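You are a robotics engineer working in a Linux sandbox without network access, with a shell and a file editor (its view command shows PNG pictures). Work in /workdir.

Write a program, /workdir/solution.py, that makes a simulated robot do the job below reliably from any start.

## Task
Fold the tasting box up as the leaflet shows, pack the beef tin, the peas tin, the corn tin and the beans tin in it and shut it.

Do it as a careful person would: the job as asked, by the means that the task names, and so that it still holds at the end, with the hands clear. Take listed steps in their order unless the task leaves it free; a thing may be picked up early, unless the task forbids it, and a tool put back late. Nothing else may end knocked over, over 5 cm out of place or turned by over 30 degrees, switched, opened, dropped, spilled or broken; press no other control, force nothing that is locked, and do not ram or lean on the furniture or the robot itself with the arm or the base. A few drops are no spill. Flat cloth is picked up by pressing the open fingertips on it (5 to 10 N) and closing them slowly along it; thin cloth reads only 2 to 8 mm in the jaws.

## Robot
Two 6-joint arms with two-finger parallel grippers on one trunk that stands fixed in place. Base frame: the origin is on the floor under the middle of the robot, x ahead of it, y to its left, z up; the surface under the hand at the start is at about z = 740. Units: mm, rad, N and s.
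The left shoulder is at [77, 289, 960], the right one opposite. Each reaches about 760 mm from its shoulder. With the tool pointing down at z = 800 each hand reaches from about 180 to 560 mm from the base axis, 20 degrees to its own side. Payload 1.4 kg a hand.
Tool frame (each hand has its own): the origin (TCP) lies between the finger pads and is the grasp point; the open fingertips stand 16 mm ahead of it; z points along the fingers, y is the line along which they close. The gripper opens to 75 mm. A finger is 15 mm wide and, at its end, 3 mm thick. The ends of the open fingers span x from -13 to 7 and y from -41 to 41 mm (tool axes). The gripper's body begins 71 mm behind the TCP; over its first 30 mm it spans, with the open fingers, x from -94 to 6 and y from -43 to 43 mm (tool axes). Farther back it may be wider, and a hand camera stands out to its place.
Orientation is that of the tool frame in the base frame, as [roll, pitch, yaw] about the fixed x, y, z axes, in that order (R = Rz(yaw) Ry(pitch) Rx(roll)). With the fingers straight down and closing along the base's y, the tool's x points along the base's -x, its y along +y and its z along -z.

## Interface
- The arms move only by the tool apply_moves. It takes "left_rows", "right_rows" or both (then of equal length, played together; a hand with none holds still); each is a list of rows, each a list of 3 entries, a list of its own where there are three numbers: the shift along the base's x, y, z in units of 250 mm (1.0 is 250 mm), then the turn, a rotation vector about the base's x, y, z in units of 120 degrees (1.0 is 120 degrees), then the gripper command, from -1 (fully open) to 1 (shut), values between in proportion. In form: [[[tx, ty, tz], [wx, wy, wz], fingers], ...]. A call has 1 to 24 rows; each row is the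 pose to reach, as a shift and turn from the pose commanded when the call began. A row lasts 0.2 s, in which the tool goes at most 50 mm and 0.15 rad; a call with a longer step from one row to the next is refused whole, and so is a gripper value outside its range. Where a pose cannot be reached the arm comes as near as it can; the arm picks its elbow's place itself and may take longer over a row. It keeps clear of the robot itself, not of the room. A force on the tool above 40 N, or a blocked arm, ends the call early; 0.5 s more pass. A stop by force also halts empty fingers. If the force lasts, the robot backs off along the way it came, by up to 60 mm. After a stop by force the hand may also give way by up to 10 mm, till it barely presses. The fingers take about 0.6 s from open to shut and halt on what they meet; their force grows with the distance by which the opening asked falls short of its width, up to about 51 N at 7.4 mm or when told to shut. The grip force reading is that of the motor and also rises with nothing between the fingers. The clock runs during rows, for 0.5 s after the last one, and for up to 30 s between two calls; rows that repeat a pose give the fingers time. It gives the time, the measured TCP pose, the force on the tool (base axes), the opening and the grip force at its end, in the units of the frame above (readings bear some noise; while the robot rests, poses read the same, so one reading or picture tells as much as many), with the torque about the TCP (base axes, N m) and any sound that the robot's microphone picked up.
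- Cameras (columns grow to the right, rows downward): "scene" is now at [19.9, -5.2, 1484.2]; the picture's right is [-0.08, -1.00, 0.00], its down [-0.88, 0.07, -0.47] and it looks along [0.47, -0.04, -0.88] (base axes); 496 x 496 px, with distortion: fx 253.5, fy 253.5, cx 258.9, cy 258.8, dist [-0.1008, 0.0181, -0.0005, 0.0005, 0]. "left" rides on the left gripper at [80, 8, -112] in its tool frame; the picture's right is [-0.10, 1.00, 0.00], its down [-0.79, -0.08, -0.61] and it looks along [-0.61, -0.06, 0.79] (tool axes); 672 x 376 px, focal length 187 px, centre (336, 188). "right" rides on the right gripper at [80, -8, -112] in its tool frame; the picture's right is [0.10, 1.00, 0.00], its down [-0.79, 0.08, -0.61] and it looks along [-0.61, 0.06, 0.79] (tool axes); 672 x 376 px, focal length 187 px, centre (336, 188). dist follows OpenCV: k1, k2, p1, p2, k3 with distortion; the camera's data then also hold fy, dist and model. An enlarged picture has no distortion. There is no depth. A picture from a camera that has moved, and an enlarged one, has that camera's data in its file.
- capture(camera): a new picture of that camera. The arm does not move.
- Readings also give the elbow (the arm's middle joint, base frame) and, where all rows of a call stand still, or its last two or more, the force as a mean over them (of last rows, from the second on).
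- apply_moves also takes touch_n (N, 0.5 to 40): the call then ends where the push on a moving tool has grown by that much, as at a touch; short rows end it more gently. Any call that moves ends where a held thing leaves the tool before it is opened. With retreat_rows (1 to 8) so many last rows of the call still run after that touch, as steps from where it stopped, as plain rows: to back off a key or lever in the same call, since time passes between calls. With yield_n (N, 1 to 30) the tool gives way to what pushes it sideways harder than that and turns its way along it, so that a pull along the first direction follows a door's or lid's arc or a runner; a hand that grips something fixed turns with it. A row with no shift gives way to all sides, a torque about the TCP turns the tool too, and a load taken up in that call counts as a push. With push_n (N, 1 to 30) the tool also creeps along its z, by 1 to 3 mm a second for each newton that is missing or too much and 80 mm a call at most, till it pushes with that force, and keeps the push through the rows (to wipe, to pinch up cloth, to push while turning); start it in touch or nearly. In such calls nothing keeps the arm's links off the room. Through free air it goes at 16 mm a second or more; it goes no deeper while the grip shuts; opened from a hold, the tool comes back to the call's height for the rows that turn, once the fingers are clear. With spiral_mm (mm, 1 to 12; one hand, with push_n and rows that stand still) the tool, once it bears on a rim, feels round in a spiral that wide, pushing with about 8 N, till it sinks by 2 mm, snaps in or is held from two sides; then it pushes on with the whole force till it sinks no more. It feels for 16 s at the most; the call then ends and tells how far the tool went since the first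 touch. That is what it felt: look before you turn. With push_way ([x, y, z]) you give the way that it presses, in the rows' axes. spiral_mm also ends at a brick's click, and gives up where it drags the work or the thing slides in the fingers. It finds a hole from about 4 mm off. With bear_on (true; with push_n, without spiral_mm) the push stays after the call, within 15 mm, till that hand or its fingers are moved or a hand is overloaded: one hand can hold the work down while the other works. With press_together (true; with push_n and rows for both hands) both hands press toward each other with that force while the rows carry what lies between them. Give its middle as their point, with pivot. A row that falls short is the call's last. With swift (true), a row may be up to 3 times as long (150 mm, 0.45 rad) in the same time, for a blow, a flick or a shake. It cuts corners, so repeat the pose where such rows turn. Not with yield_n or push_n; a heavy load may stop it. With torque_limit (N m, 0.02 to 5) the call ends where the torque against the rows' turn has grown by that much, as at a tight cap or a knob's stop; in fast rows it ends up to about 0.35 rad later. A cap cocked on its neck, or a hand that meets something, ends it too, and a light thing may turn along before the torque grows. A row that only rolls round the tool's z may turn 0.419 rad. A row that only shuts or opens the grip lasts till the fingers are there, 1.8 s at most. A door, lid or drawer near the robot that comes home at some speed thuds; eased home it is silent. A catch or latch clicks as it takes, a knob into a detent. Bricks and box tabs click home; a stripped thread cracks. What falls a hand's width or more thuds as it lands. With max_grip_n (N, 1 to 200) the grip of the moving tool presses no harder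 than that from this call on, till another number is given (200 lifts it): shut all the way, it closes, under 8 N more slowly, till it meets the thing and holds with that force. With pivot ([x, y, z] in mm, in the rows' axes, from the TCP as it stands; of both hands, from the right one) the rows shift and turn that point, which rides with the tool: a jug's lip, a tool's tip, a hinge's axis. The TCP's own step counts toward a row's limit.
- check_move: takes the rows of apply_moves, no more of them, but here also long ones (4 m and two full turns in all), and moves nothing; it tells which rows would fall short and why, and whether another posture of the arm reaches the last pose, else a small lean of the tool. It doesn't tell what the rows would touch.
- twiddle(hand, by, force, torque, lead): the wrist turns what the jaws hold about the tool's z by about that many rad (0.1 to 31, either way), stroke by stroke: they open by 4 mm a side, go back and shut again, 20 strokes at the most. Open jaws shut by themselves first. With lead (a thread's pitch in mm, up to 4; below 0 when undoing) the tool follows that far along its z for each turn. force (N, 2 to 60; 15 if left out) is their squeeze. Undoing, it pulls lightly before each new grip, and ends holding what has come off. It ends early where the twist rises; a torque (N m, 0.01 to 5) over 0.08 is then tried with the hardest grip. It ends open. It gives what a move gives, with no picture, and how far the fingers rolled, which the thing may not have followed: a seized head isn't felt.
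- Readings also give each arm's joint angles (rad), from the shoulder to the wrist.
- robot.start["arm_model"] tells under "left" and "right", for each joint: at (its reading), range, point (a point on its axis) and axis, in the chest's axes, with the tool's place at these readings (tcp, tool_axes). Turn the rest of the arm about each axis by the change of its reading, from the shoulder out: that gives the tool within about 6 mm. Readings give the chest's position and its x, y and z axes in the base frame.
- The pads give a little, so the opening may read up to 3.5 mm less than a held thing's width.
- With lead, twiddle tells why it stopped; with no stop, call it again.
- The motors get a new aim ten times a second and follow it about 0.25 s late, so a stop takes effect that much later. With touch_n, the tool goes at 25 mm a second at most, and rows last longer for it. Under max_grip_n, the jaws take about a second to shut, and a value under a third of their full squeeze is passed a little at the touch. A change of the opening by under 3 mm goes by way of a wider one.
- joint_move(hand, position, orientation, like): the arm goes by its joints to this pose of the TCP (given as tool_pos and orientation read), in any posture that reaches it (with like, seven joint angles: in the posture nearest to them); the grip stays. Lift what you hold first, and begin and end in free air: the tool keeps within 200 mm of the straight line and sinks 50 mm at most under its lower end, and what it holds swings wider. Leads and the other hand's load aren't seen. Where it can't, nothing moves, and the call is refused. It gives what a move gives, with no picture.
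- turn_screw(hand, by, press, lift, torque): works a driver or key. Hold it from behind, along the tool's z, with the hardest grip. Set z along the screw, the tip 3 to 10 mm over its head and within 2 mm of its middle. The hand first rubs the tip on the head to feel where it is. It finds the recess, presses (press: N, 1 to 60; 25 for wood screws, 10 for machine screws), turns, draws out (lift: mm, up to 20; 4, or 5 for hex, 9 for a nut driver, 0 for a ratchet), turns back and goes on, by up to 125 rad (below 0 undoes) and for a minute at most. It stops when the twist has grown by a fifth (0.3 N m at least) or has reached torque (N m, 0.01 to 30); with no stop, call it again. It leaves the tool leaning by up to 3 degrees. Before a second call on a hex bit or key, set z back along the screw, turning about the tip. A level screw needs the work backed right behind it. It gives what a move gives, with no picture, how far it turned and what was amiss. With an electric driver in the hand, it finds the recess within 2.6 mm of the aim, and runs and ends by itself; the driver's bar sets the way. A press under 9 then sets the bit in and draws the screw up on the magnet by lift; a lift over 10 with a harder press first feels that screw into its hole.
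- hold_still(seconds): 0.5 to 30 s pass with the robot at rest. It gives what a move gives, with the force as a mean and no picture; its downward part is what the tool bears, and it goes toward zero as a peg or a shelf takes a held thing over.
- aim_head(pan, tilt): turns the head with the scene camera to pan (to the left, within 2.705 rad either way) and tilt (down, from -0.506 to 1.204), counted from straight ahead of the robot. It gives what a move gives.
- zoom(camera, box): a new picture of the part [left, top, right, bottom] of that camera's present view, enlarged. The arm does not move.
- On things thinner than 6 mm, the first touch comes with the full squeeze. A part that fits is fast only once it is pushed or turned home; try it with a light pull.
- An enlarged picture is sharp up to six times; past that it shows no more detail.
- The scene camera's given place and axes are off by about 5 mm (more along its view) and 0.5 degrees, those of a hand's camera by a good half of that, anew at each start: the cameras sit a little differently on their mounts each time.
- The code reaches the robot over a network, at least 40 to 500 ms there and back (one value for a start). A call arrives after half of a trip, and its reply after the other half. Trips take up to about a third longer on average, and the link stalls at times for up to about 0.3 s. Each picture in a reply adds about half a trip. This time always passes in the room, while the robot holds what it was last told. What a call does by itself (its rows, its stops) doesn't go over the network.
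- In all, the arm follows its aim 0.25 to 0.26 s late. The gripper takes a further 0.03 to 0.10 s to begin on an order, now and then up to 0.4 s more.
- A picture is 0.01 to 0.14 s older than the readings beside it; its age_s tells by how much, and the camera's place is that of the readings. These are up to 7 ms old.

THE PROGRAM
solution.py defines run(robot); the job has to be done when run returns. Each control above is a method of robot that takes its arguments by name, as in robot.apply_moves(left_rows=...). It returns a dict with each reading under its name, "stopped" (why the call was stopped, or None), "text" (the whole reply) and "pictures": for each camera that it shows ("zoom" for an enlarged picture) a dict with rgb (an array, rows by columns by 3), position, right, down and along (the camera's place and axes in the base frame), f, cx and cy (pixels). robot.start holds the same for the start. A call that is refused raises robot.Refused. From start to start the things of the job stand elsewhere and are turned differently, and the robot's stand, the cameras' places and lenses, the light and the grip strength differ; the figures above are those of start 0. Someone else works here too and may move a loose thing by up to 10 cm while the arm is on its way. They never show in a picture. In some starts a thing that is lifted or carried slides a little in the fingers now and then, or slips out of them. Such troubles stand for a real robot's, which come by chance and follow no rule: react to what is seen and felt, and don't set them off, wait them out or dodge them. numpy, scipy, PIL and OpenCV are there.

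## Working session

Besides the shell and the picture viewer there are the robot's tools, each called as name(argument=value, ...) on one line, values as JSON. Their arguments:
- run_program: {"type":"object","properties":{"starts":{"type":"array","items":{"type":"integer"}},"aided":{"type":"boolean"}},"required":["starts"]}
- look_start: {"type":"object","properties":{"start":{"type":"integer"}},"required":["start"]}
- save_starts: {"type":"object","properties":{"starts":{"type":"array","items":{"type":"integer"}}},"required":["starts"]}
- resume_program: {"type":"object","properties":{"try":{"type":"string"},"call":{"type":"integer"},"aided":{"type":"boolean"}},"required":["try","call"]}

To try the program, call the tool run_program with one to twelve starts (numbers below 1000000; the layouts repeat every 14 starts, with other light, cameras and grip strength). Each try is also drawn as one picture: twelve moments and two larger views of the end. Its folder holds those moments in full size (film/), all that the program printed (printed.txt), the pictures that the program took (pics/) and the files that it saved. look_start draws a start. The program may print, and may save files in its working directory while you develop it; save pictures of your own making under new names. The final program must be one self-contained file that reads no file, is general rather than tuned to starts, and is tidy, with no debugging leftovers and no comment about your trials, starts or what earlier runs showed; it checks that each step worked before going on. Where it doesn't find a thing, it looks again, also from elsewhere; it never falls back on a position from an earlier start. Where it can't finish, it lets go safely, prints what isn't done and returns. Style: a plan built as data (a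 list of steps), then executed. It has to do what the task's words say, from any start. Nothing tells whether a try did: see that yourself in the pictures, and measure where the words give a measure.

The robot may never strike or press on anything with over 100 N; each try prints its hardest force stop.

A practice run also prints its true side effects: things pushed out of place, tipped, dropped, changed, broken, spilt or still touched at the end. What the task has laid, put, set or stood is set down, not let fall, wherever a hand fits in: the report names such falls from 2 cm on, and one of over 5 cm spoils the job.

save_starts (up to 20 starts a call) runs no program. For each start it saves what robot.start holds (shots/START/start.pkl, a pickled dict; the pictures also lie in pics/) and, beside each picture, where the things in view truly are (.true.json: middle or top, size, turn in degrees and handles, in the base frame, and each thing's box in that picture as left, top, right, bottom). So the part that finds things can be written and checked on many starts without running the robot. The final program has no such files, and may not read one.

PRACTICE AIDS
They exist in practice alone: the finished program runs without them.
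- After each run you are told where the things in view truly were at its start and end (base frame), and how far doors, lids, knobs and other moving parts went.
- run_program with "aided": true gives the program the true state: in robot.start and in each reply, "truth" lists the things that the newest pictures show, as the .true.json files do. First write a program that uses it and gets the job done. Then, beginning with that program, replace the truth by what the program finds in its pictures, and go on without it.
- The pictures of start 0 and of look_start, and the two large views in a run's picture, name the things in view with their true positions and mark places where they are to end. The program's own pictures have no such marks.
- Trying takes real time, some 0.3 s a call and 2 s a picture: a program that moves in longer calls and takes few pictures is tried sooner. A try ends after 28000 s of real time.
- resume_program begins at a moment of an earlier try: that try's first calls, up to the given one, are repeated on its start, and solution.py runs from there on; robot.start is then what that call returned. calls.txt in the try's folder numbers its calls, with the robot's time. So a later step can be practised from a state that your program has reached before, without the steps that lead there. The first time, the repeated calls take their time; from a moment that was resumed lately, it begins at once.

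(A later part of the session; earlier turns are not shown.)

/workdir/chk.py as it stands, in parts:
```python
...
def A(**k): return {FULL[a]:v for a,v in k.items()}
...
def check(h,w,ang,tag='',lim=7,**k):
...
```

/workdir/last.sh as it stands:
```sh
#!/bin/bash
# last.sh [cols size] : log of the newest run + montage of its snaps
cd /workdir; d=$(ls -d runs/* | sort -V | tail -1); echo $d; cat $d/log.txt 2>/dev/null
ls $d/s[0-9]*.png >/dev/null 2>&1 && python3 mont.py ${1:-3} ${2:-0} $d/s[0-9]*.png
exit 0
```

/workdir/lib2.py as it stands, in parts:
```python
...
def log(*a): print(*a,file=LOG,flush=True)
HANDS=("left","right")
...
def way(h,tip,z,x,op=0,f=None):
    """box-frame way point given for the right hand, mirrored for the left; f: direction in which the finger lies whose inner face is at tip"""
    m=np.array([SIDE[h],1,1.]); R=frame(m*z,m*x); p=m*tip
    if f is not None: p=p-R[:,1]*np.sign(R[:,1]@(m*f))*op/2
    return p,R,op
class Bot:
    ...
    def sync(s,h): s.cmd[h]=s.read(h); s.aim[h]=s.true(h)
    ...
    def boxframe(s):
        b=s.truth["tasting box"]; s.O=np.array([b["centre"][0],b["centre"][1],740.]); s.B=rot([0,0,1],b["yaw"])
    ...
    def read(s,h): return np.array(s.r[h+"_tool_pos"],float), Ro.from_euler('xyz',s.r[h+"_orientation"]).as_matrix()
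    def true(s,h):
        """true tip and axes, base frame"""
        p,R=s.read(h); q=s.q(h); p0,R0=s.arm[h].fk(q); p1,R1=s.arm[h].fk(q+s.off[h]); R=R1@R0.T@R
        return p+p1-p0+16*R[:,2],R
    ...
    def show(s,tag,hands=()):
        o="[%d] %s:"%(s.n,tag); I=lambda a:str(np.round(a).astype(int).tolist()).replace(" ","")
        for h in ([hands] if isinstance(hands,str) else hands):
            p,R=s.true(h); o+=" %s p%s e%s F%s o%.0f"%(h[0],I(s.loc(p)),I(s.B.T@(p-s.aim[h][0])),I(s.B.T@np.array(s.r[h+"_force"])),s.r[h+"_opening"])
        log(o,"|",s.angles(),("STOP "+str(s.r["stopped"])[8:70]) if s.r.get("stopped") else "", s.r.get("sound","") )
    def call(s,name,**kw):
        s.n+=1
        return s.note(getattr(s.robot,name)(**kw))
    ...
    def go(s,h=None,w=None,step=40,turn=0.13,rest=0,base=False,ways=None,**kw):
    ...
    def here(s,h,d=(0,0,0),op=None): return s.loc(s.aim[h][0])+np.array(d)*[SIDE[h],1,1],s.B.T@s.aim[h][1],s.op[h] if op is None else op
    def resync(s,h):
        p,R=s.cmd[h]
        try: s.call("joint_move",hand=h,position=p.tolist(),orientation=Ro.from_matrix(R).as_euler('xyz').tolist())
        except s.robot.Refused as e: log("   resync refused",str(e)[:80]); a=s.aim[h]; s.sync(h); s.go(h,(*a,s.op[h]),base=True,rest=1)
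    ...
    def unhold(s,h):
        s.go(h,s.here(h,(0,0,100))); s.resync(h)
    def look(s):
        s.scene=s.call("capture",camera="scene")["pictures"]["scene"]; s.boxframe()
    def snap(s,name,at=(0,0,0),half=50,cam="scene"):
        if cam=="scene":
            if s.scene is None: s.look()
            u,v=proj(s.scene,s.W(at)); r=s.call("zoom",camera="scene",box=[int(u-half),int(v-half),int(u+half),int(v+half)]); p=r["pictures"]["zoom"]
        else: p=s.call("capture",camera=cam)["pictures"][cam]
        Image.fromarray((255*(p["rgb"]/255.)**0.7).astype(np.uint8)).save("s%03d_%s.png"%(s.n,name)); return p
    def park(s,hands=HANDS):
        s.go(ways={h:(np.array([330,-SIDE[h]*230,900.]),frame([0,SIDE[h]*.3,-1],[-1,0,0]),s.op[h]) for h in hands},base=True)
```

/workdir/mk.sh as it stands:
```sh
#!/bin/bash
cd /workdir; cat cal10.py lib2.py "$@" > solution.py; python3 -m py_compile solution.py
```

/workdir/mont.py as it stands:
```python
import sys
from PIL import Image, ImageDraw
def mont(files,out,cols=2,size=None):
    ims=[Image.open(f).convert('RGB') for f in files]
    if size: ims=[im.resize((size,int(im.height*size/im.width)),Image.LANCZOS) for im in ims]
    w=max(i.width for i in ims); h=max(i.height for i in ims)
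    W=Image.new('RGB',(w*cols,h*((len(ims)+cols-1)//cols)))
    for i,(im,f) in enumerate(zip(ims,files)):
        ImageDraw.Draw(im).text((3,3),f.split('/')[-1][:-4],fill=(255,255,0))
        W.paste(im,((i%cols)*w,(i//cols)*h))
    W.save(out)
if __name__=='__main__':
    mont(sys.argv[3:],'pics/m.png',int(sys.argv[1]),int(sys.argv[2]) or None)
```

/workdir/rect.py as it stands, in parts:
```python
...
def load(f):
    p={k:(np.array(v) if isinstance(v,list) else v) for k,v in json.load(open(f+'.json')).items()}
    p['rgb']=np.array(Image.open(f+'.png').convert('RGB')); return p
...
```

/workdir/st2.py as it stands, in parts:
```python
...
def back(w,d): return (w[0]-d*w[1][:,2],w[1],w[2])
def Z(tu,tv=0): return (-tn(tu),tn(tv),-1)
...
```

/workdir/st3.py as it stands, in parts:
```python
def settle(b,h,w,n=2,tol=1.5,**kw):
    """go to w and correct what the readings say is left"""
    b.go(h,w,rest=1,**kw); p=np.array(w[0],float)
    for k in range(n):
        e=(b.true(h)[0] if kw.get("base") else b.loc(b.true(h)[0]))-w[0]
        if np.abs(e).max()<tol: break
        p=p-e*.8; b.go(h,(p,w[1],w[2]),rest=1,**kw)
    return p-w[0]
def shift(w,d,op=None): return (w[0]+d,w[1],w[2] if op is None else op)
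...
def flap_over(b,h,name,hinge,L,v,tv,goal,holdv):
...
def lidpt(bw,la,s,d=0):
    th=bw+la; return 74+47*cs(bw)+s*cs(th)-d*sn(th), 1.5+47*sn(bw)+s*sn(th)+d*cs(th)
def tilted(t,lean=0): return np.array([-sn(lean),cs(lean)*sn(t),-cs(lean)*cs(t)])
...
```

View /workdir/pics/leaf.png

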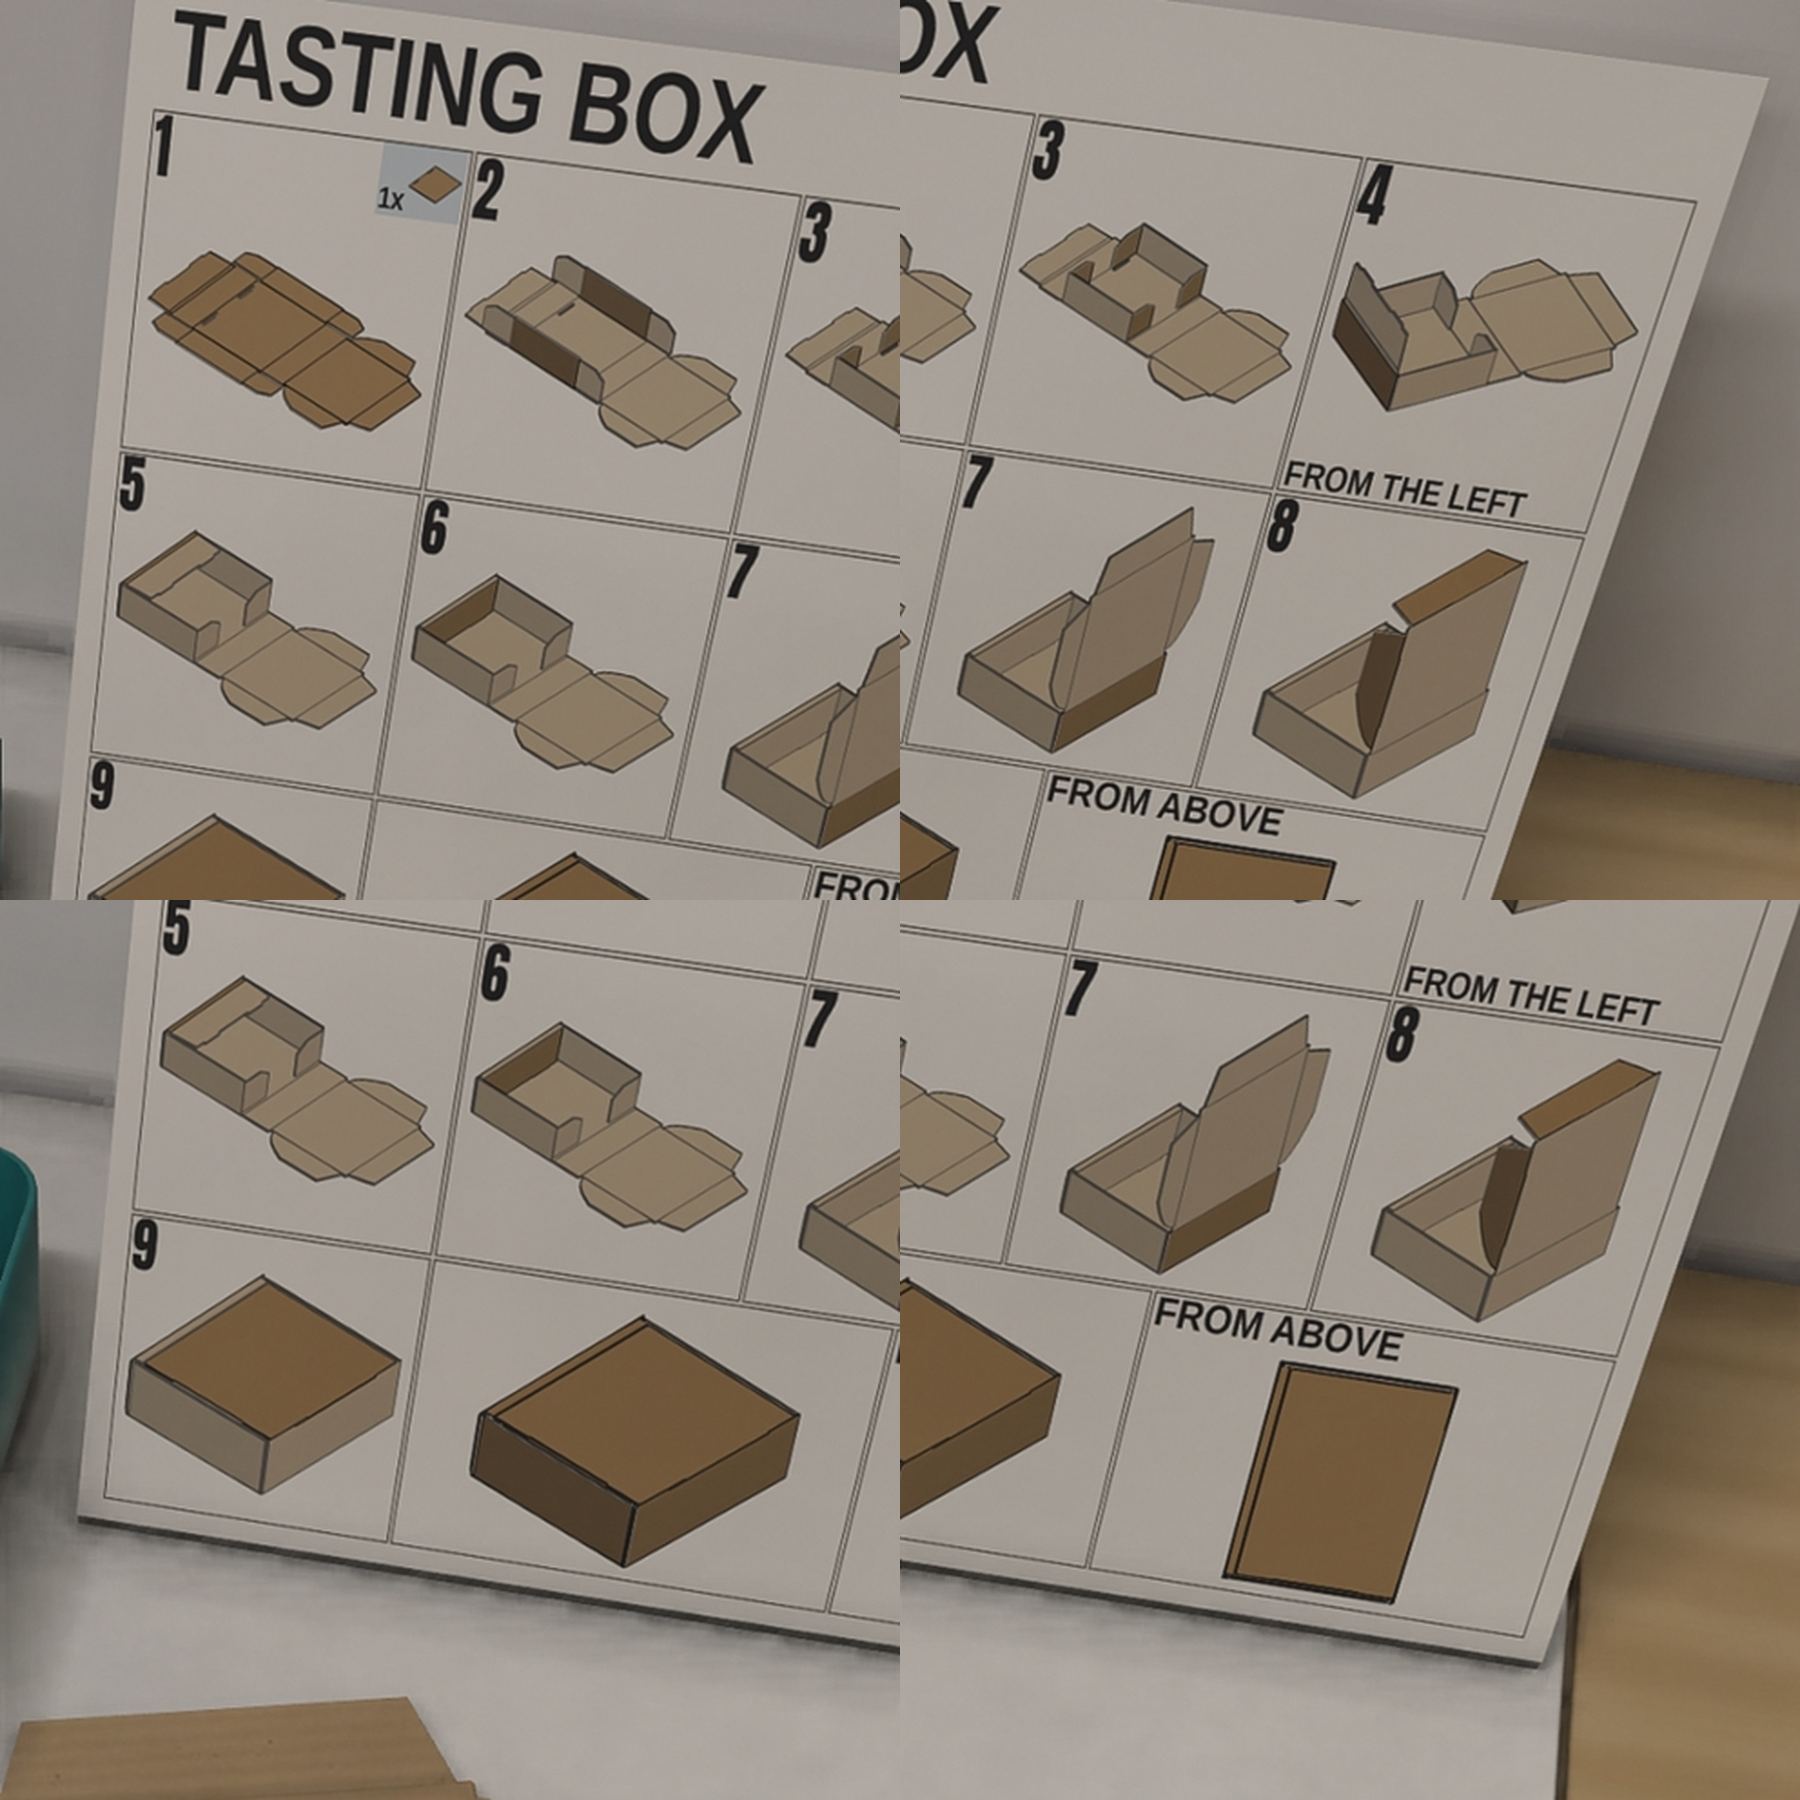

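View /workdir/runs/044_start10/film.png

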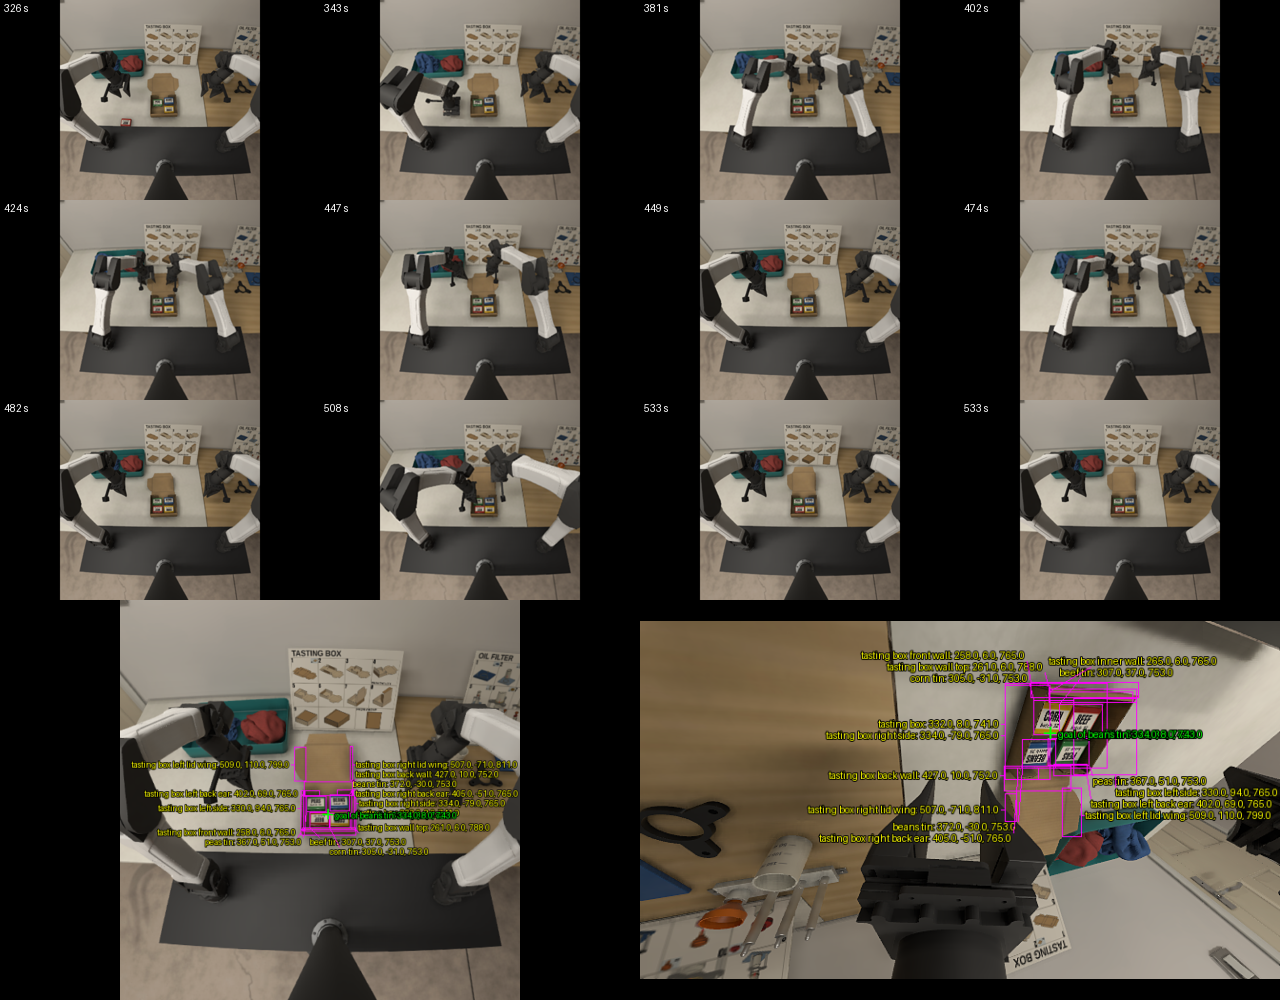

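```bash
cd /workdir && ls -d runs/04* && cat runs/044*/printed.txt | head -30; cat cal10.py | cut -c1-600
```

```text
runs/040_start10
runs/041_start10
runs/042_start10
runs/043_start10
runs/044_start10
CAL={'model': {'left': {'at': [0.46775, 0.15202, 0.0, 1.53065, 1.45211, 1.57708, 0.45658], 'range': [[-2.58309, 3.01942], [-1.53589, 2.05949], [0.0, 0.0], [0.03491, 3.05433], [-1.53589, 1.53589], [0.03491, 3.10669], [-2.05949, 2.05949]], 'point': [[60.0, 300.0, -40.9], [77.8, 291.0, 0.0], [77.8, 291.0, 0.0], [113.5, 272.9, 261.0], [336.8, 160.2, 293.2], [372.5, 142.1, 219.5], [337.6, 160.0, 184.0]], 'axis': [[0.0, 0.0, -1.0], [0.4508, 0.8926, 0.0], [0.0, 0.0, 0.0], [0.4508, 0.8926, 0.0], [0.4508, 0.8926, 0.0], [0.8926, -0.4508, 0.0069], [-0.009, -0.0025, 1.0]], 'slides': [False, False, False, 
```

```bash
cd /workdir && cat runs/043*/log.txt | cut -c1-150 | tail -32; grep dF runs/04[0-3]*/log.txt; python3 -c "
import json
d=json.load(open('shots/10/pics/000_scene.true.json')) if 0 else None
import glob
f=glob.glob('shots/10/**/*scene*.true.json',recursive=True)[0]; d=json.load(open(f))
for t in d['things'][:6]: print({k:v for k,v in t.items() if k!='box'})
print([k for k in d])
"
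```

```text
0 every row is in reach
[225] on: l p[-249,-113,23] e[1,-3,-5] F[0,0,2] o0 | LBE=90 RBE=88 box[0 0 1] y-88 t0  
[226] dragged: l p[-245,-32,18] e[-6,-38,-10] F[0,-4,12] o0 | LBE=90 RBE=88 box[0 0 1] y-88 t0  
{'name': 'beef tin', 'centre': [299.0, 253.0, 750.0], 'size': [66.0, 52.0, 20.0], 'yaw': 92.0, 'tilt': 0, 'foot_top_z': [740.0, 760.0]}
[235] grasp: l p[-244,-26,11] e[0,-2,0] F[1,0,0] o51 | LBE=90 RBE=88 box[0 0 1] y-88 t0  
  dF -3.8
[240] set: l p[-38,-29,19] e[-1,-2,9] F[2,-3,18] o51 | LBE=90 RBE=88 box[0 0 1] y-88 t0  
   beef tin [-40.9 -24.6  13. ] 91.0
[244] packed: | LBE=90 RBE=88 box[0 0 1] y-88 t0  
[254] lift 27: r p[26,185,40] e[5,-5,-3] F[0,1,-1] o75 | RLW=6 box[0 0 1] y-88 t0  
[256] off: | RLW=6 box[0 0 1] y-88 t0  
[263] lift 27: r p[66,189,32] e[45,-1,-11] F[9,1,3] o75 | RLW=44 box[0 0 1] y-88 t0  
[265] off: | RLW=20 box[0 0 1] y-88 t0  
[268] over: r p[111,187,5] e[59,-3,-10] F[20,-2,6] o0 | RLW=10 box[-1  1  2] y-88 t0  
[269] press: r p[111,187,0] e[59,-3,-8] F[21,-6,9] o0 | RLW=3 box[-1  1  2] y-88 t0  
[270] press: r p[112,186,-1] e[60,-4,-3] F[22,-5,17] o0 | RLW=3 box[-1  1  1] y-88 t0  
[271] press: r p[112,186,-3] e[60,-4,1] F[21,-3,22] o0 | RLW=2 box[-1  1  1] y-88 t0  
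[272] off: | RLW=17 box[-1  1  1] y-88 t0  
[286] lift 27: l p[-26,188,39] e[-5,-2,-4] F[0,0,-1] o75 | LLW=7 box[0 1 2] y-88 t0  
[288] off: | LLW=7 box[0 1 2] y-88 t0  
[295] lift 27: l p[-68,188,30] e[-47,-2,-12] F[-12,-1,4] o75 | LLW=47 box[0 1 2] y-88 t0  
[297] off: | LLW=35 box[0 1 2] y-88 t0  
[300] over: l p[-59,190,17] e[-7,0,2] F[-4,-6,2] o0 | LLW=148 box[0 0 2] y-88 t0  
[301] press: l p[-57,190,12] e[-5,0,4] F[-2,0,4] o0 | LLW=158 box[0 0 2] y-88 t0  
[302] press: l p[-55,190,6] e[-3,0,4] F[-2,-2,5] o0 | LLW=170 box[0 0 2] y-88 t0  
[303] press: l p[-55,189,4] e[-3,-1,8] F[-6,-4,11] o0 | LLW=172 box[0 0 1] y-88 t0  
[304] off: | LLW=92 box[0 0 2] y-88 t0  
[308] wings done: | FW=89 IW=88 LBE=90 LLW=92 LS=90 RBE=88 RLW=17 RS=90 WT=92 box[0 0 1] y-88 t0  
runs/041_start10/log.txt:  dF -4.6
runs/041_start10/log.txt:  dF -3.9000000000000004
runs/041_start10/log.txt:  dF -4.2
runs/041_start10/log.txt:  dF -2.1
runs/043_start10/log.txt:  dF -3.8
{'name': 'tasting box', 'centre': [403.0, 40.0, 741.0], 'size': [173.0, 148.0, 3.0], 'yaw': -86.0, 'tilt': 0, 'foot_top_z': [740.0, 743.0]}
{'name': 'beef tin', 'centre': [214.0, 257.0, 750.0], 'size': [66.0, 52.0, 20.0], 'yaw': 88.0, 'tilt': 0, 'foot_top_z': [740.0, 760.0]}
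{'name': 'tasting box inside', 'top': [405.0, 40.0, 743.0], 'size': [146.0, 111.0], 'yaw': -86.0}
{'name': 'peas tin', 'centre': [488.0, 292.0, 750.0], 'size': [66.0, 52.0, 20.0], 'yaw': 14.0, 'tilt': 0, 'foot_top_z': [740.0, 760.0]}
{'name': 'corn tin', 'centre': [229.0, -272.0, 750.0], 'size': [66.0, 52.0, 20.0], 'yaw': -59.0, 'tilt': 0, 'foot_top_z': [740.0, 760.0]}
{'name': 'beans tin', 'centre': [345.0, -193.0, 750.0], 'size': [66.0, 52.0, 20.0], 'yaw': -159.0, 'tilt': 0, 'foot_top_z': [740.0, 760.0]}
['time_s', 'things']
```

```bash
cd /workdir && cat > e15.py <<'EOF'
def run(robot):
    b=Bot(robot); b.n=308; b.look(); b.only=["RLW","LLW"]; b.show("start")
    g="left"; z=Z(22,12); x=(0,-1,0)
    b.go(g,way(g,(28,190,90),z,x,0)); b.look(); b.show("above",g); b.snap("a",(0,190,30),half=50)
    b.go(g,way(g,(28,190,6),z,x,0),rest=1); b.look(); b.show("down",g); b.snap("b",(0,190,30),half=50)
    b.go(g,b.here(g),rest=2,push_n=20,push_way=[0,0,-1],bear_on=True); b.sync(g); b.look(); b.show("hold",g); b.snap("c",(0,190,30),half=50)
    b.unhold(g); b.look(); b.show("up",g); b.park(); b.look(); b.show("park",g)
EOF
./mk.sh st2.py st3.py e15.py
```

```text
(no output)
```

resume_program(try="043_start10", call=308, aided=true)

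```text
start 10: the program ran to its end; ended at 460 s after 15 calls; force stops 0; side effects: none; picture: runs/045_start10/film.png
truly, at the start (base frame, mm): tasting box middle [403.0, 40.0, 741.0], turned -86.0 degrees; beef tin middle [214.0, 257.0, 750.0], turned 88.0 degrees; tasting box inside top [405.0, 40.0, 743.0], turned -86.0 degrees; peas tin middle [488.0, 292.0, 750.0], turned 14.0 degrees; corn tin middle [229.0, -272.0, 750.0], turned -59.0 degrees; beans tin middle [345.0, -193.0, 750.0], turned -159.0 degrees; tasting box right front ear middle [311.0, -77.0, 741.0], turned to -0.0 degrees (shut 90.0, open 0.0); tasting box right side middle [410.0, -70.0, 741.0], turned to 0.0 degrees (shut 90.0, open 0.0); tasting box left front ear middle [296.0, 143.0, 741.0], turned to -0.0 degrees (shut 90.0, open 0.0); tasting box right back ear middle [507.0, -63.0, 741.0], turned to 0.0 degrees (shut 90.0, open 0.0); tasting box left side middle [396.0, 150.0, 741.0], turned to 0.0 degrees (shut 90.0, open 0.0); tasting box front wall middle [306.0, 33.0, 741.0], turned to -0.0 degrees (shut 90.0, open 0.0); tasting box wall top middle [279.0, 31.0, 741.0], turned to -0.0 degrees (shut 90.0, open 0.0); tasting box inner wall middle [252.0, 30.0, 741.0], turned to 0.0 degrees (shut 90.0, open 0.0); tasting box back wall middle [501.0, 46.0, 741.0], turned to -0.0 degrees (shut 90.0, open 0.0); tasting box left back ear middle [493.0, 156.0, 741.0], turned to 0.0 degrees (shut 90.0, open 0.0)
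truly, at the end (base frame, mm): tasting box middle [334.0, 11.0, 741.0], turned -88.0 degrees; beef tin middle [307.0, 51.0, 753.0], turned 92.0 degrees; tasting box inside top [335.0, 12.0, 743.0], turned -88.0 degrees; peas tin middle [368.0, 55.0, 753.0], turned -87.0 degrees; corn tin middle [308.0, -26.0, 753.0], turned 93.0 degrees; beans tin middle [374.0, -25.0, 753.0], turned -87.0 degrees; tasting box left side middle [330.0, 98.0, 765.0], turned to 89.8 degrees (shut 90.0, open 0.0); tasting box right side middle [337.0, -75.0, 765.0], turned to 89.9 degrees (shut 90.0, open 0.0); tasting box left back ear middle [402.0, 74.0, 765.0], turned to 89.7 degrees (shut 90.0, open 0.0); tasting box right back ear middle [408.0, -46.0, 765.0], turned to 88.2 degrees (shut 90.0, open 0.0); tasting box wall top middle [263.0, 9.0, 788.0], turned to 91.5 degrees (shut 90.0, open 0.0); tasting box inner wall middle [267.0, 9.0, 765.0], turned to 87.7 degrees (shut 90.0, open 0.0); tasting box front wall middle [259.0, 9.0, 765.0], turned to 89.4 degrees (shut 90.0, open 0.0); tasting box left lid wing middle [523.0, 118.0, 746.0], turned to 15.7 degrees (shut 90.0, open 0.0); tasting box back wall middle [431.0, 15.0, 741.0], turned to -0.0 degrees (shut 90.0, open 0.0); tasting box right lid wing middle [531.0, -80.0, 746.0], turned to 14.3 degrees (shut 90.0, open 0.0)
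truly, parts that move: tasting box right front ear turns from 90 (shut) to 0 (open) degrees: -0 at the start, -0 to -0 on the way, -0 at the end; tasting box right side turns from 90 (shut) to 0 (open) degrees: 0 at the start, 0 to 89.9 on the way, 89.9 at the end; tasting box left front ear turns from 90 (shut) to 0 (open) degrees: -0 at the start, -0 to -0 on the way, -0 at the end; tasting box right back ear turns from 90 (shut) to 0 (open) degrees: 0 at the start, 0 to 88.2 on the way, 88.2 at the end; tasting box left side turns from 90 (shut) to 0 (open) degrees: 0 at the start, 0 to 89.8 on the way, 89.8 at the end; tasting box front wall turns from 90 (shut) to 0 (open) degrees: -0 at the start, -0 to 89.4 on the way, 89.4 at the end; tasting box wall top turns from 90 (shut) to 0 (open) degrees: -0 at the start, -0 to 91.5 on the way, 91.5 at the end; tasting box inner wall turns from 90 (shut) to 0 (open) degrees: 0 at the start, 0 to 87.7 on the way, 87.7 at the end
```

```bash
cd /workdir && ./last.sh 3 400
```

```text
runs/045_start10
[309] start: | LLW=16 RLW=14 box[0 0 1] y-88 t0  
[311] above: l p[-31,189,92] e[-3,-1,2] F[-2,-6,0] o0 | LLW=16 RLW=14 box[0 0 1] y-88 t0  
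[314] down: l p[-31,187,8] e[-3,-3,2] F[-2,-3,1] o0 | LLW=16 RLW=14 box[0 0 1] y-88 t0  
[317] hold: l p[-31,186,-1] e[0,0,0] F[-4,-2,15] o0 | LLW=16 RLW=14 box[0 0 1] y-88 t0  
[321] up: l p[-31,189,96] e[0,3,-4] F[0,0,-2] o0 | LLW=16 RLW=14 box[0 0 1] y-88 t0  
[323] park: l p[-216,7,161] e[3,3,1] F[0,2,0] o0 | LLW=16 RLW=14 box[0 0 1] y-88 t0  
```

```bash
cd /workdir
sed -n 333,342p runs/044*/calls.txt; cat > t5.py <<'EOF'
exec(open('chk.py').read()); exec(open('st2.py').read()); exec(open('st3.py').read())
base=dict(LS=90,RS=90,LFE=90,RFE=90,LBE=90,RBE=90,FW=90,WT=90,IW=90,LLW=92,RLW=92)
O=(335,0)
def st(**k): return A(**{**base,**k})
print('wing raise')
for bw,t in((0,20),(30,25),(60,35),(85,42)):
    check('right',way('right',(82,*lidpt(bw,0,94,17)),tilted(t),(0,-1,0),0),st(BW=bw),'A%d'%bw,O=O)
print('tuck pinch')
for bw,t,tf,lean in((85,0,0,20),(85,5,0,25),(70,25,45,20),(55,42,77,20),(40,55,105,20),(40,55,105,0)):
    v,w=lidpt(bw,0,136); a=bw+tf; check('left',way('left',(30,v+12*cs(a),w+12*sn(a)),tilted(t,lean),(1,0,0),0),st(BW=bw,TF=tf),'B%d'%bw,O=O)
print('close')
for la,t in((0,15),(30,15),(50,20),(65,24),(72,24)):
    v,w=lidpt(90,la,101,-1.5); check('left',way('left',(5,v,w),tilted(t,20),(1,0,0),75,(0,1,0)),st(BW=90,LID=la,TF=55),'C%d'%la,O=O)
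v,w=lidpt(90,72,101,-1.5); check('left',way('left',(5,v,w),tilted(24,20),(1,0,0),41,(0,1,0)),st(BW=90,LID=72,TF=100),'Cq',O=O)
check('right',way('right',(5,86,2),tilted(5,20),(1,0,0),0),st(BW=90,LID=72,TF=100),'back',O=O)
EOF
python3 t5.py
```

```text
333 479.0 s apply_moves
334 479.8 s joint_move
335 481.8 s apply_moves
336 481.8 s capture
337 484.1 s apply_moves
338 485.3 s apply_moves
339 487.8 s apply_moves
340 488.8 s apply_moves
341 489.7 s apply_moves
342 490.7 s apply_moves
wing raise
A0 [ 82 215  18] IK j4:46  f+1-RLW 0@0-24 f-1-RLW 0@0-24
A30 [ 82 188  87] IK j4:50  f+1-RLW 0@0-22 f-1-RLW 0@0-22
A60 [ 82 130 132] IK j4:63  f+1-RLW 0@0-26 f-1-RLW 0@0-26
A85 [ 82  69 143] IK j3:56  f+1-RLW 0@0-28 f-1-RLW 0@0-28
tuck pinch
B85 [-30  91 196] IK j4:18  f+1-TF 0@0-24 f-1-TF 0@0-24
B85 [-30  91 196] IK j4:31  f+1-TF 0@0-28 f-1-TF 0@0-14
B70 [-30 132 184] IK j4:54  f+1-TF 0@0-30 f-1-TF 0@0-30
B55 [-30 171 160] IK j6:55  f+1-TF 0@0-30 f-1-TF 0@0-30
B40 [-30 204 126] IK j6:49  f+1-TF 0@0-30 f-1-TF 0@0-30
B40 [-30 204 126] IK j5:54  f+1-TF 0@0-26 f-1-TF 0@0-26
close
C0 [ -5  39 140] IK j4:55  f+1-LID 0@0-34 f+1-TF 0@26-50
C30 [ -5 -11 127] IK j4:60  f+1-LID 0@0
C50 [ -5 -38 102] IK j3:51  f+1-LID 0@0
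C65 [ -5 -51  77] IK j3:45  f+1-LID 0@0
C72 [ -5 -56  66] IK j3:43  f+1-LID 0@0
Cq [ -5 -40  73] IK j3:45  f+1-LID 0@0 f-1-TF 0@0-6
back [ 5 86  2] IK j4:63  f+1-table -1 f+1-BW 0@32-38 f+1-LID 0@34-58 f-1-table -0 f-1-BW 6@32-54
```

```bash
cd /workdir && cat > st4.py <<'EOF'
LO=["BW","LID","RLW","LLW","LF","RBE","LBE"]
def raise_lid(b):
    h="right"; b.only=LO; b.boxframe()
    G=lambda bw,t,op,s=94,d=17:way(h,(81,*lidpt(bw,0,s,d)),tilted(t),(0,-1,0),op)
    b.go(h,[back(G(0,20,30),70)]); d=settle(b,h,back(G(0,20,30),30)); d=settle(b,h,G(0,20,30)); b.go(h,shift(G(0,20,0),d),rest=4); b.show("wing",h)
    for bw,t in((25,25),(50,32),(70,38),(84,42)):
        w=G(bw,t,0,91); b.go(h,[shift(G(bw-10,t,0,91),d),shift(w,d)],step=15,rest=1); b.look(); b.show("bw%d"%bw,h); 
def fold_tuck(b):
    h="left"; g="right"; b.only=LO
    def P(bw,t,tf,op,r=12,lean=20):
        v,w=lidpt(bw,0,134); return way(h,(35,v+r*cs(bw+tf),w+r*sn(bw+tf)),tilted(t,lean),(1,0,0),op)
    b.boxframe(); bw=b.truth["back wall"]["now"]+b.truth["lid"]["now"]*.75
    log(b.check(h,[back(P(bw,2,0,50),45),P(bw,2,0,50)],base=False)["text"][:200])
    b.go(h,[shift(back(P(bw,2,0,50),45),[-60,0,0]),back(P(bw,2,0,50),45)]); d=settle(b,h,P(bw,2,0,50)); b.go(h,shift(P(bw,2,0,0),d),rest=4); b.show("tuck",h)
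    b.go(g,b.here(g,op=40),rest=3); b.go(g,back(b.here(g),50)); b.park([g]); b.look(); b.show("free",h)
    for bw,t in((75,20),(62,38),(50,50),(42,57)):
        b.go(h,shift(P(bw,t,90+t-bw,0),d),step=12,rest=1); b.look(); b.show("t%d"%t,h)
    b.snap("twist",(0,120,80),half=60)
    for bw,t in((55,35),(70,25)): b.go(h,shift(P(bw,t,90+t-bw,0),d),step=12,rest=1)
    b.show("back",h)
def lower_lid(b):
    h="left"; b.only=LO; b.boxframe()
    C=lambda la,t,op,s=101,d=-1.5,bw=90:way(h,(5,*lidpt(bw,la,s,d)),tilted(t,20),(1,0,0),op,(0,1,0))
    v,w=lidpt(70,0,150)
    b.go(h,way(h,(35,v,w),tilted(20,20),(1,0,0),75,(0,1,0)),step=10,rest=2); b.look(); b.show("open",h)
    b.go(h,[C(0,12,75,112,-12,70),C(0,12,75,101,-9,88)],step=12,rest=1); b.look(); b.show("hook",h)
    for la,t in((15,13),(30,15),(42,18),(55,21),(68,24)):
        b.go(h,C(la,t,75),step=12,rest=1); b.look(); b.show("la%d"%la,h)
    b.snap("low",(0,20,60),half=50)
EOF
cat > e16.py <<'EOF'
def run(robot):
    b=Bot(robot); b.n=336; b.look(); b.only=["RLW","LLW"]; b.show("start")
    for h in HANDS:
        if b.truth[h+" lid wing"]["now"]<85: flap_over(b,h,h+" lid wing",82,38,190,12,174,190); b.show("wing done")
    raise_lid(b); fold_tuck(b); lower_lid(b)
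EOF
./mk.sh st2.py st3.py st4.py e16.py
```

```text
(no output)
```

resume_program(try="044_start10", call=336, aided=true)

```text
start 10: the program ran to its end; ended at 536 s after 45 calls; force stops 0; side effects: tasting box front is still touched; tasting box right dust is still touched; picture: runs/046_start10/film.png
truly, at the start (base frame, mm): tasting box middle [403.0, 40.0, 741.0], turned -86.0 degrees; beef tin middle [214.0, 257.0, 750.0], turned 88.0 degrees; tasting box inside top [405.0, 40.0, 743.0], turned -86.0 degrees; peas tin middle [488.0, 292.0, 750.0], turned 14.0 degrees; corn tin middle [229.0, -272.0, 750.0], turned -59.0 degrees; beans tin middle [345.0, -193.0, 750.0], turned -159.0 degrees; tasting box right front ear middle [311.0, -77.0, 741.0], turned to -0.0 degrees (shut 90.0, open 0.0); tasting box right side middle [410.0, -70.0, 741.0], turned to 0.0 degrees (shut 90.0, open 0.0); tasting box left front ear middle [296.0, 143.0, 741.0], turned to -0.0 degrees (shut 90.0, open 0.0); tasting box right back ear middle [507.0, -63.0, 741.0], turned to 0.0 degrees (shut 90.0, open 0.0); tasting box left side middle [396.0, 150.0, 741.0], turned to 0.0 degrees (shut 90.0, open 0.0); tasting box front wall middle [306.0, 33.0, 741.0], turned to -0.0 degrees (shut 90.0, open 0.0); tasting box wall top middle [279.0, 31.0, 741.0], turned to -0.0 degrees (shut 90.0, open 0.0); tasting box inner wall middle [252.0, 30.0, 741.0], turned to 0.0 degrees (shut 90.0, open 0.0); tasting box back wall middle [501.0, 46.0, 741.0], turned to -0.0 degrees (shut 90.0, open 0.0); tasting box left back ear middle [493.0, 156.0, 741.0], turned to 0.0 degrees (shut 90.0, open 0.0)
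truly, at the end (base frame, mm): tasting box middle [243.0, 0.0, 753.0], turned -99.0 degrees; beef tin middle [214.0, 55.0, 768.0], turned 81.0 degrees; tasting box inside top [245.0, 0.0, 754.0], turned -99.0 degrees; peas tin middle [270.0, 49.0, 761.0], turned -99.0 degrees; corn tin middle [202.0, -23.0, 770.0], turned 81.0 degrees; beans tin middle [274.0, -41.0, 761.0], turned -97.0 degrees; tasting box right lid wing middle [318.0, -92.0, 866.0], turned to 86.7 degrees (shut 90.0, open 0.0); tasting box lid flap middle [370.0, -14.0, 941.0], turned to 0.2 degrees (shut 90.0, open 0.0); tasting box lid middle [347.0, -13.0, 856.0], turned to 0.5 degrees (shut 90.0, open 0.0); tasting box right back ear middle [307.0, -70.0, 769.0], turned to 89.0 degrees (shut 90.0, open 0.0); tasting box right side middle [233.0, -85.0, 779.0], turned to 89.8 degrees (shut 90.0, open 0.0); tasting box left lid wing middle [343.0, 69.0, 861.0], turned to 95.2 degrees (shut 90.0, open 0.0); tasting box back wall middle [322.0, -12.0, 767.0], turned to 81.2 degrees (shut 90.0, open 0.0); tasting box wall top middle [179.0, 11.0, 808.0], turned to 91.3 degrees (shut 90.0, open 0.0); tasting box left back ear middle [324.0, 49.0, 766.0], turned to 89.7 degrees (shut 90.0, open 0.0); tasting box inner wall middle [180.0, 10.0, 785.0], turned to 87.8 degrees (shut 90.0, open 0.0)
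truly, parts that move: tasting box right front ear turns from 90 (shut) to 0 (open) degrees: -0 at the start, -0 to -0 on the way, -0 at the end; tasting box right side turns from 90 (shut) to 0 (open) degrees: 0 at the start, 0 to 89.9 on the way, 89.8 at the end; tasting box left front ear turns from 90 (shut) to 0 (open) degrees: -0 at the start, -0 to -0 on the way, -0 at the end; tasting box right back ear turns from 90 (shut) to 0 (open) degrees: 0 at the start, 0 to 89 on the way, 89 at the end; tasting box left side turns from 90 (shut) to 0 (open) degrees: 0 at the start, 0 to 89.8 on the way, 89.8 at the end; tasting box front wall turns from 90 (shut) to 0 (open) degrees: -0 at the start, -0 to 89.4 on the way, 89.4 at the end; tasting box wall top turns from 90 (shut) to 0 (open) degrees: -0 at the start, -0 to 91.5 on the way, 91.3 at the end; tasting box inner wall turns from 90 (shut) to 0 (open) degrees: 0 at the start, 0 to 87.8 on the way, 87.8 at the end
```

```bash
cd /workdir; ./last.sh 3 400
```

```text
runs/046_start10
[337] start: | LLW=16 RLW=98 box[0 0 1] y-88 t0  
[347] lift 27: l p[-65,187,26] e[-27,-3,-9] F[-6,-2,-7] o39 | LLW=84 RLW=98 box[0 0 2] y-88 t0  
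[348] a90: l p[-66,187,27] e[-22,-3,-7] F[-2,7,-5] o39 | LLW=84 RLW=98 box[0 0 2] y-88 t0  
[349] a120: l p[-64,186,24] e[-25,-4,-3] F[-10,-5,-1] o29 | LLW=101 RLW=98 box[0 0 2] y-88 t0  
[350] a145: l p[-60,186,20] e[-20,-4,3] F[-6,0,4] o20 | LLW=128 RLW=98 box[0 0 2] y-88 t0  
[358] press 176: l p[-52,186,6] e[-11,-4,10] F[-4,1,12] o20 | LLW=172 RLW=98 box[-1  0  1] y-88 t0  
[359] off: | LLW=95 RLW=98 box[-1  0  2] y-88 t0  
[363] wing done: | LLW=95 RLW=98 box[0 0 1] y-88 t0  
[369] wing: r p[81,219,19] e[-1,2,2] F[3,-7,2] o2 | LBE=90 LLW=95 RBE=88 RLW=90 box[-1  0  2] y-88 t0  
[371] bw25: r p[77,215,70] e[-1,3,-3] F[-2,6,-2] o2 | LBE=90 LLW=95 LID=-3 RBE=88 RLW=84 box[ 0  0 19] y-89 t9  
[373] bw50: r p[72,208,114] e[0,2,-3] F[-2,5,-1] o2 | LBE=90 LLW=95 LID=-3 RBE=88 RLW=81 box[ 0  0 33] y-91 t17  
[375] bw70: r p[66,147,139] e[3,11,4] F[-2,5,-1] o3 | BW=50 LBE=90 LLW=95 RBE=88 RLW=84 box[ 0  0 14] y-95 t7  
[377] bw84: r p[78,85,142] e[0,8,3] F[-2,5,-1] o2 | BW=81 LBE=90 LLW=95 RBE=89 RLW=87 box[ 0  0 13] y-98 t7  
left hand would fall short: row 2 (row 2: the arm would meet the other arm; short by 14.0 mm and 0.0 rad; another posture of the arm reaches the last pose)
[381] LOST: l p[-51,99,239] e[-29,-9,84] F[0,1,2] o50 | BW=81 LBE=90 LLW=95 RBE=89 RLW=87 box[ 0  1 13] y-99 t7  
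```

```bash
cd /workdir
cat > st4.py <<'EOF'
LO=["BW","LID","RLW","LLW","LF","RBE","LBE"]
def hold_tin(b,g="left"):
    w=lambda z:way(g,(38,-22,z),Z(25,10),(1,0,0))
    b.go(g,[w(90),w(28)],rest=1); b.go(g,b.here(g),rest=2,push_n=18,push_way=[0,0,-1],bear_on=True); b.sync(g); b.boxframe()
def raise_lid(b):
    h="right"; b.only=LO; b.boxframe()
    G=lambda bw,t,op,s=94,d=17:way(h,(81,*lidpt(bw,0,s,d)),tilted(t),(0,-1,0),op)
    b.go(h,[back(G(0,20,30),70)]); d=settle(b,h,G(0,20,30)); b.go(h,shift(G(0,20,0),d),rest=5,max_grip_n=12); b.show("wing",h)
    for bw,t in((25,35),(50,48),(70,56),(82,60),(92,62)):
        w=G(bw,t,0,92); b.go(h,[shift(G(bw-10,t-3,0,92),d),shift(w,d)],step=15,rest=1); b.show("bw%d"%bw,h); 
    b.go(h,[shift(G(bw,t,0,92),d) for bw,t in((75,55),(55,45))],step=15); b.go(h,b.here(h,op=30),rest=3,max_grip_n=200); b.go(h,back(b.here(h),70)); b.show("off",h)
def fold_tuck(b):
    h="right"; b.only=LO; b.boxframe(); th=b.truth["back wall"]["now"]+b.truth["lid"]["now"]*.75
    K=lambda bw,s,t,op,d=0:way(h,(30,*lidpt(bw,0,s,d)),tilted(t,20),(1,0,0),op,(0,1,0))
    def P(bw,t,tf,op,r=12,lean=20):
        v,w=lidpt(bw,0,134); return way(h,(30,v+r*cs(bw+tf),w+r*sn(bw+tf)),tilted(t,lean),(1,0,0),op)
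    b.go(h,[back(K(th,182,22,75,-22),70),K(th,182,22,75,-22)],rest=1); b.show("at",h)
    b.go(h,[K(th,170,22,75,-10),K(55,162,20,70),K(70,155,14,55),K(84,148,6,36)],step=15,rest=1); b.show("up",h)
    d=settle(b,h,P(84,2,0,24)); b.go(h,shift(P(84,2,0,0),d),rest=4); b.show("tuck",h)
    for bw,t in((75,20),(62,38),(50,50),(42,57)):
        b.go(h,shift(P(bw,t,90+t-bw,0),d),step=12,rest=1); b.show("t%d"%t,h)
    b.snap("twist",(0,120,80),half=60)
    for bw,t in((55,35),(70,25)): b.go(h,shift(P(bw,t,90+t-bw,0),d),step=12,rest=1)
    b.show("back",h)
def lower_lid(b):
    h="right"; g="left"; b.only=LO; b.boxframe()
    C=lambda la,t,op,s=101,d=-1.5,bw=90:way(h,(10,*lidpt(bw,la,s,d)),tilted(t,20),(1,0,0),op,(0,1,0))
    v,w=lidpt(70,0,150)
    b.go(h,way(h,(30,v,w),tilted(20,20),(1,0,0),75,(0,1,0)),step=10,rest=2); b.show("open",h)
    b.go(h,[C(0,12,75,118,-12,70),C(0,12,75,112,-9,88)],step=12,rest=1); b.show("hook",h)
    b.go(h,C(15,13,75,110,-4),step=12,rest=1); b.show("la15",h)
    b.go(g,[b.here(g,(10,0,40)),b.here(g,(70,0,70))]); b.resync(g); b.park([g]); b.look(); b.show("alone",h)
    for la,t in((30,15),(42,18),(55,21),(68,24)):
        b.go(h,C(la,t,75,112-la/6),step=12,rest=1); b.call("capture",camera="scene"); b.show("la%d"%la,h)
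    b.snap("low",(0,20,60),half=50)
EOF
cat > e16.py <<'EOF'
def run(robot):
    b=Bot(robot); b.n=363; b.look(); b.only=["RLW","LLW"]; b.show("start")
    for h in HANDS:
        if b.truth[h+" lid wing"]["now"]<85: flap_over(b,h,h+" lid wing",82,38,190,12,174,190); b.show("wing done")
    hold_tin(b); raise_lid(b); fold_tuck(b); lower_lid(b)
EOF
./mk.sh st2.py st3.py st4.py e16.py
```

```text
(no output)
```

resume_program(try="046_start10", call=363, aided=true)

```text
start 10: the program ran to its end; ended at 520 s after 4 calls; force stops 1, the hardest at 43 N; side effects: tin beef is still touched; picture: runs/047_start10/film.png
truly, at the start (base frame, mm): tasting box middle [403.0, 40.0, 741.0], turned -86.0 degrees; beef tin middle [214.0, 257.0, 750.0], turned 88.0 degrees; tasting box inside top [405.0, 40.0, 743.0], turned -86.0 degrees; peas tin middle [488.0, 292.0, 750.0], turned 14.0 degrees; corn tin middle [229.0, -272.0, 750.0], turned -59.0 degrees; beans tin middle [345.0, -193.0, 750.0], turned -159.0 degrees; tasting box right front ear middle [311.0, -77.0, 741.0], turned to -0.0 degrees (shut 90.0, open 0.0); tasting box right side middle [410.0, -70.0, 741.0], turned to 0.0 degrees (shut 90.0, open 0.0); tasting box left front ear middle [296.0, 143.0, 741.0], turned to -0.0 degrees (shut 90.0, open 0.0); tasting box right back ear middle [507.0, -63.0, 741.0], turned to 0.0 degrees (shut 90.0, open 0.0); tasting box left side middle [396.0, 150.0, 741.0], turned to 0.0 degrees (shut 90.0, open 0.0); tasting box front wall middle [306.0, 33.0, 741.0], turned to -0.0 degrees (shut 90.0, open 0.0); tasting box wall top middle [279.0, 31.0, 741.0], turned to -0.0 degrees (shut 90.0, open 0.0); tasting box inner wall middle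 [252.0, 30.0, 741.0], turned to 0.0 degrees (shut 90.0, open 0.0); tasting box back wall middle [501.0, 46.0, 741.0], turned to -0.0 degrees (shut 90.0, open 0.0); tasting box left back ear middle [493.0, 156.0, 741.0], turned to 0.0 degrees (shut 90.0, open 0.0)
truly, at the end (base frame, mm): tasting box middle [334.0, 11.0, 741.0], turned -88.0 degrees; beef tin middle [313.0, 49.0, 753.0], turned 91.0 degrees; tasting box inside top [336.0, 12.0, 743.0], turned -88.0 degrees; peas tin middle [368.0, 55.0, 753.0], turned -87.0 degrees; corn tin middle [308.0, -26.0, 753.0], turned 93.0 degrees; beans tin middle [375.0, -25.0, 753.0], turned -86.0 degrees; tasting box left side middle [331.0, 98.0, 765.0], turned to 89.8 degrees (shut 90.0, open 0.0); tasting box inner wall middle [267.0, 9.0, 765.0], turned to 87.7 degrees (shut 90.0, open 0.0); tasting box wall top middle [263.0, 9.0, 788.0], turned to 91.4 degrees (shut 90.0, open 0.0); tasting box front wall middle [260.0, 9.0, 765.0], turned to 89.4 degrees (shut 90.0, open 0.0); tasting box left back ear middle [402.0, 74.0, 765.0], turned to 89.7 degrees (shut 90.0, open 0.0); tasting box back wall middle [432.0, 15.0, 742.0], turned to 0.0 degrees (shut 90.0, open 0.0); tasting box right side middle [338.0, -75.0, 765.0], turned to 89.8 degrees (shut 90.0, open 0.0); tasting box right back ear middle [408.0, -46.0, 765.0], turned to 88.2 degrees (shut 90.0, open 0.0); tasting box left lid wing middle [524.0, 100.0, 759.0], turned to 95.1 degrees (shut 90.0, open 0.0); tasting box lid middle [524.0, 19.0, 742.0], turned to -0.0 degrees (shut 90.0, open 0.0)
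truly, parts that move: tasting box right front ear turns from 90 (shut) to 0 (open) degrees: -0 at the start, -0 to -0 on the way, -0 at the end; tasting box right side turns from 90 (shut) to 0 (open) degrees: 0 at the start, 0 to 89.9 on the way, 89.8 at the end; tasting box left front ear turns from 90 (shut) to 0 (open) degrees: -0 at the start, -0 to -0 on the way, -0 at the end; tasting box right back ear turns from 90 (shut) to 0 (open) degrees: 0 at the start, 0 to 88.2 on the way, 88.2 at the end; tasting box left side turns from 90 (shut) to 0 (open) degrees: 0 at the start, 0 to 89.8 on the way, 89.8 at the end; tasting box front wall turns from 90 (shut) to 0 (open) degrees: -0 at the start, -0 to 89.4 on the way, 89.4 at the end; tasting box wall top turns from 90 (shut) to 0 (open) degrees: -0 at the start, -0 to 91.4 on the way, 91.4 at the end; tasting box inner wall turns from 90 (shut) to 0 (open) degrees: 0 at the start, 0 to 87.7 on the way, 87.7 at the end
```

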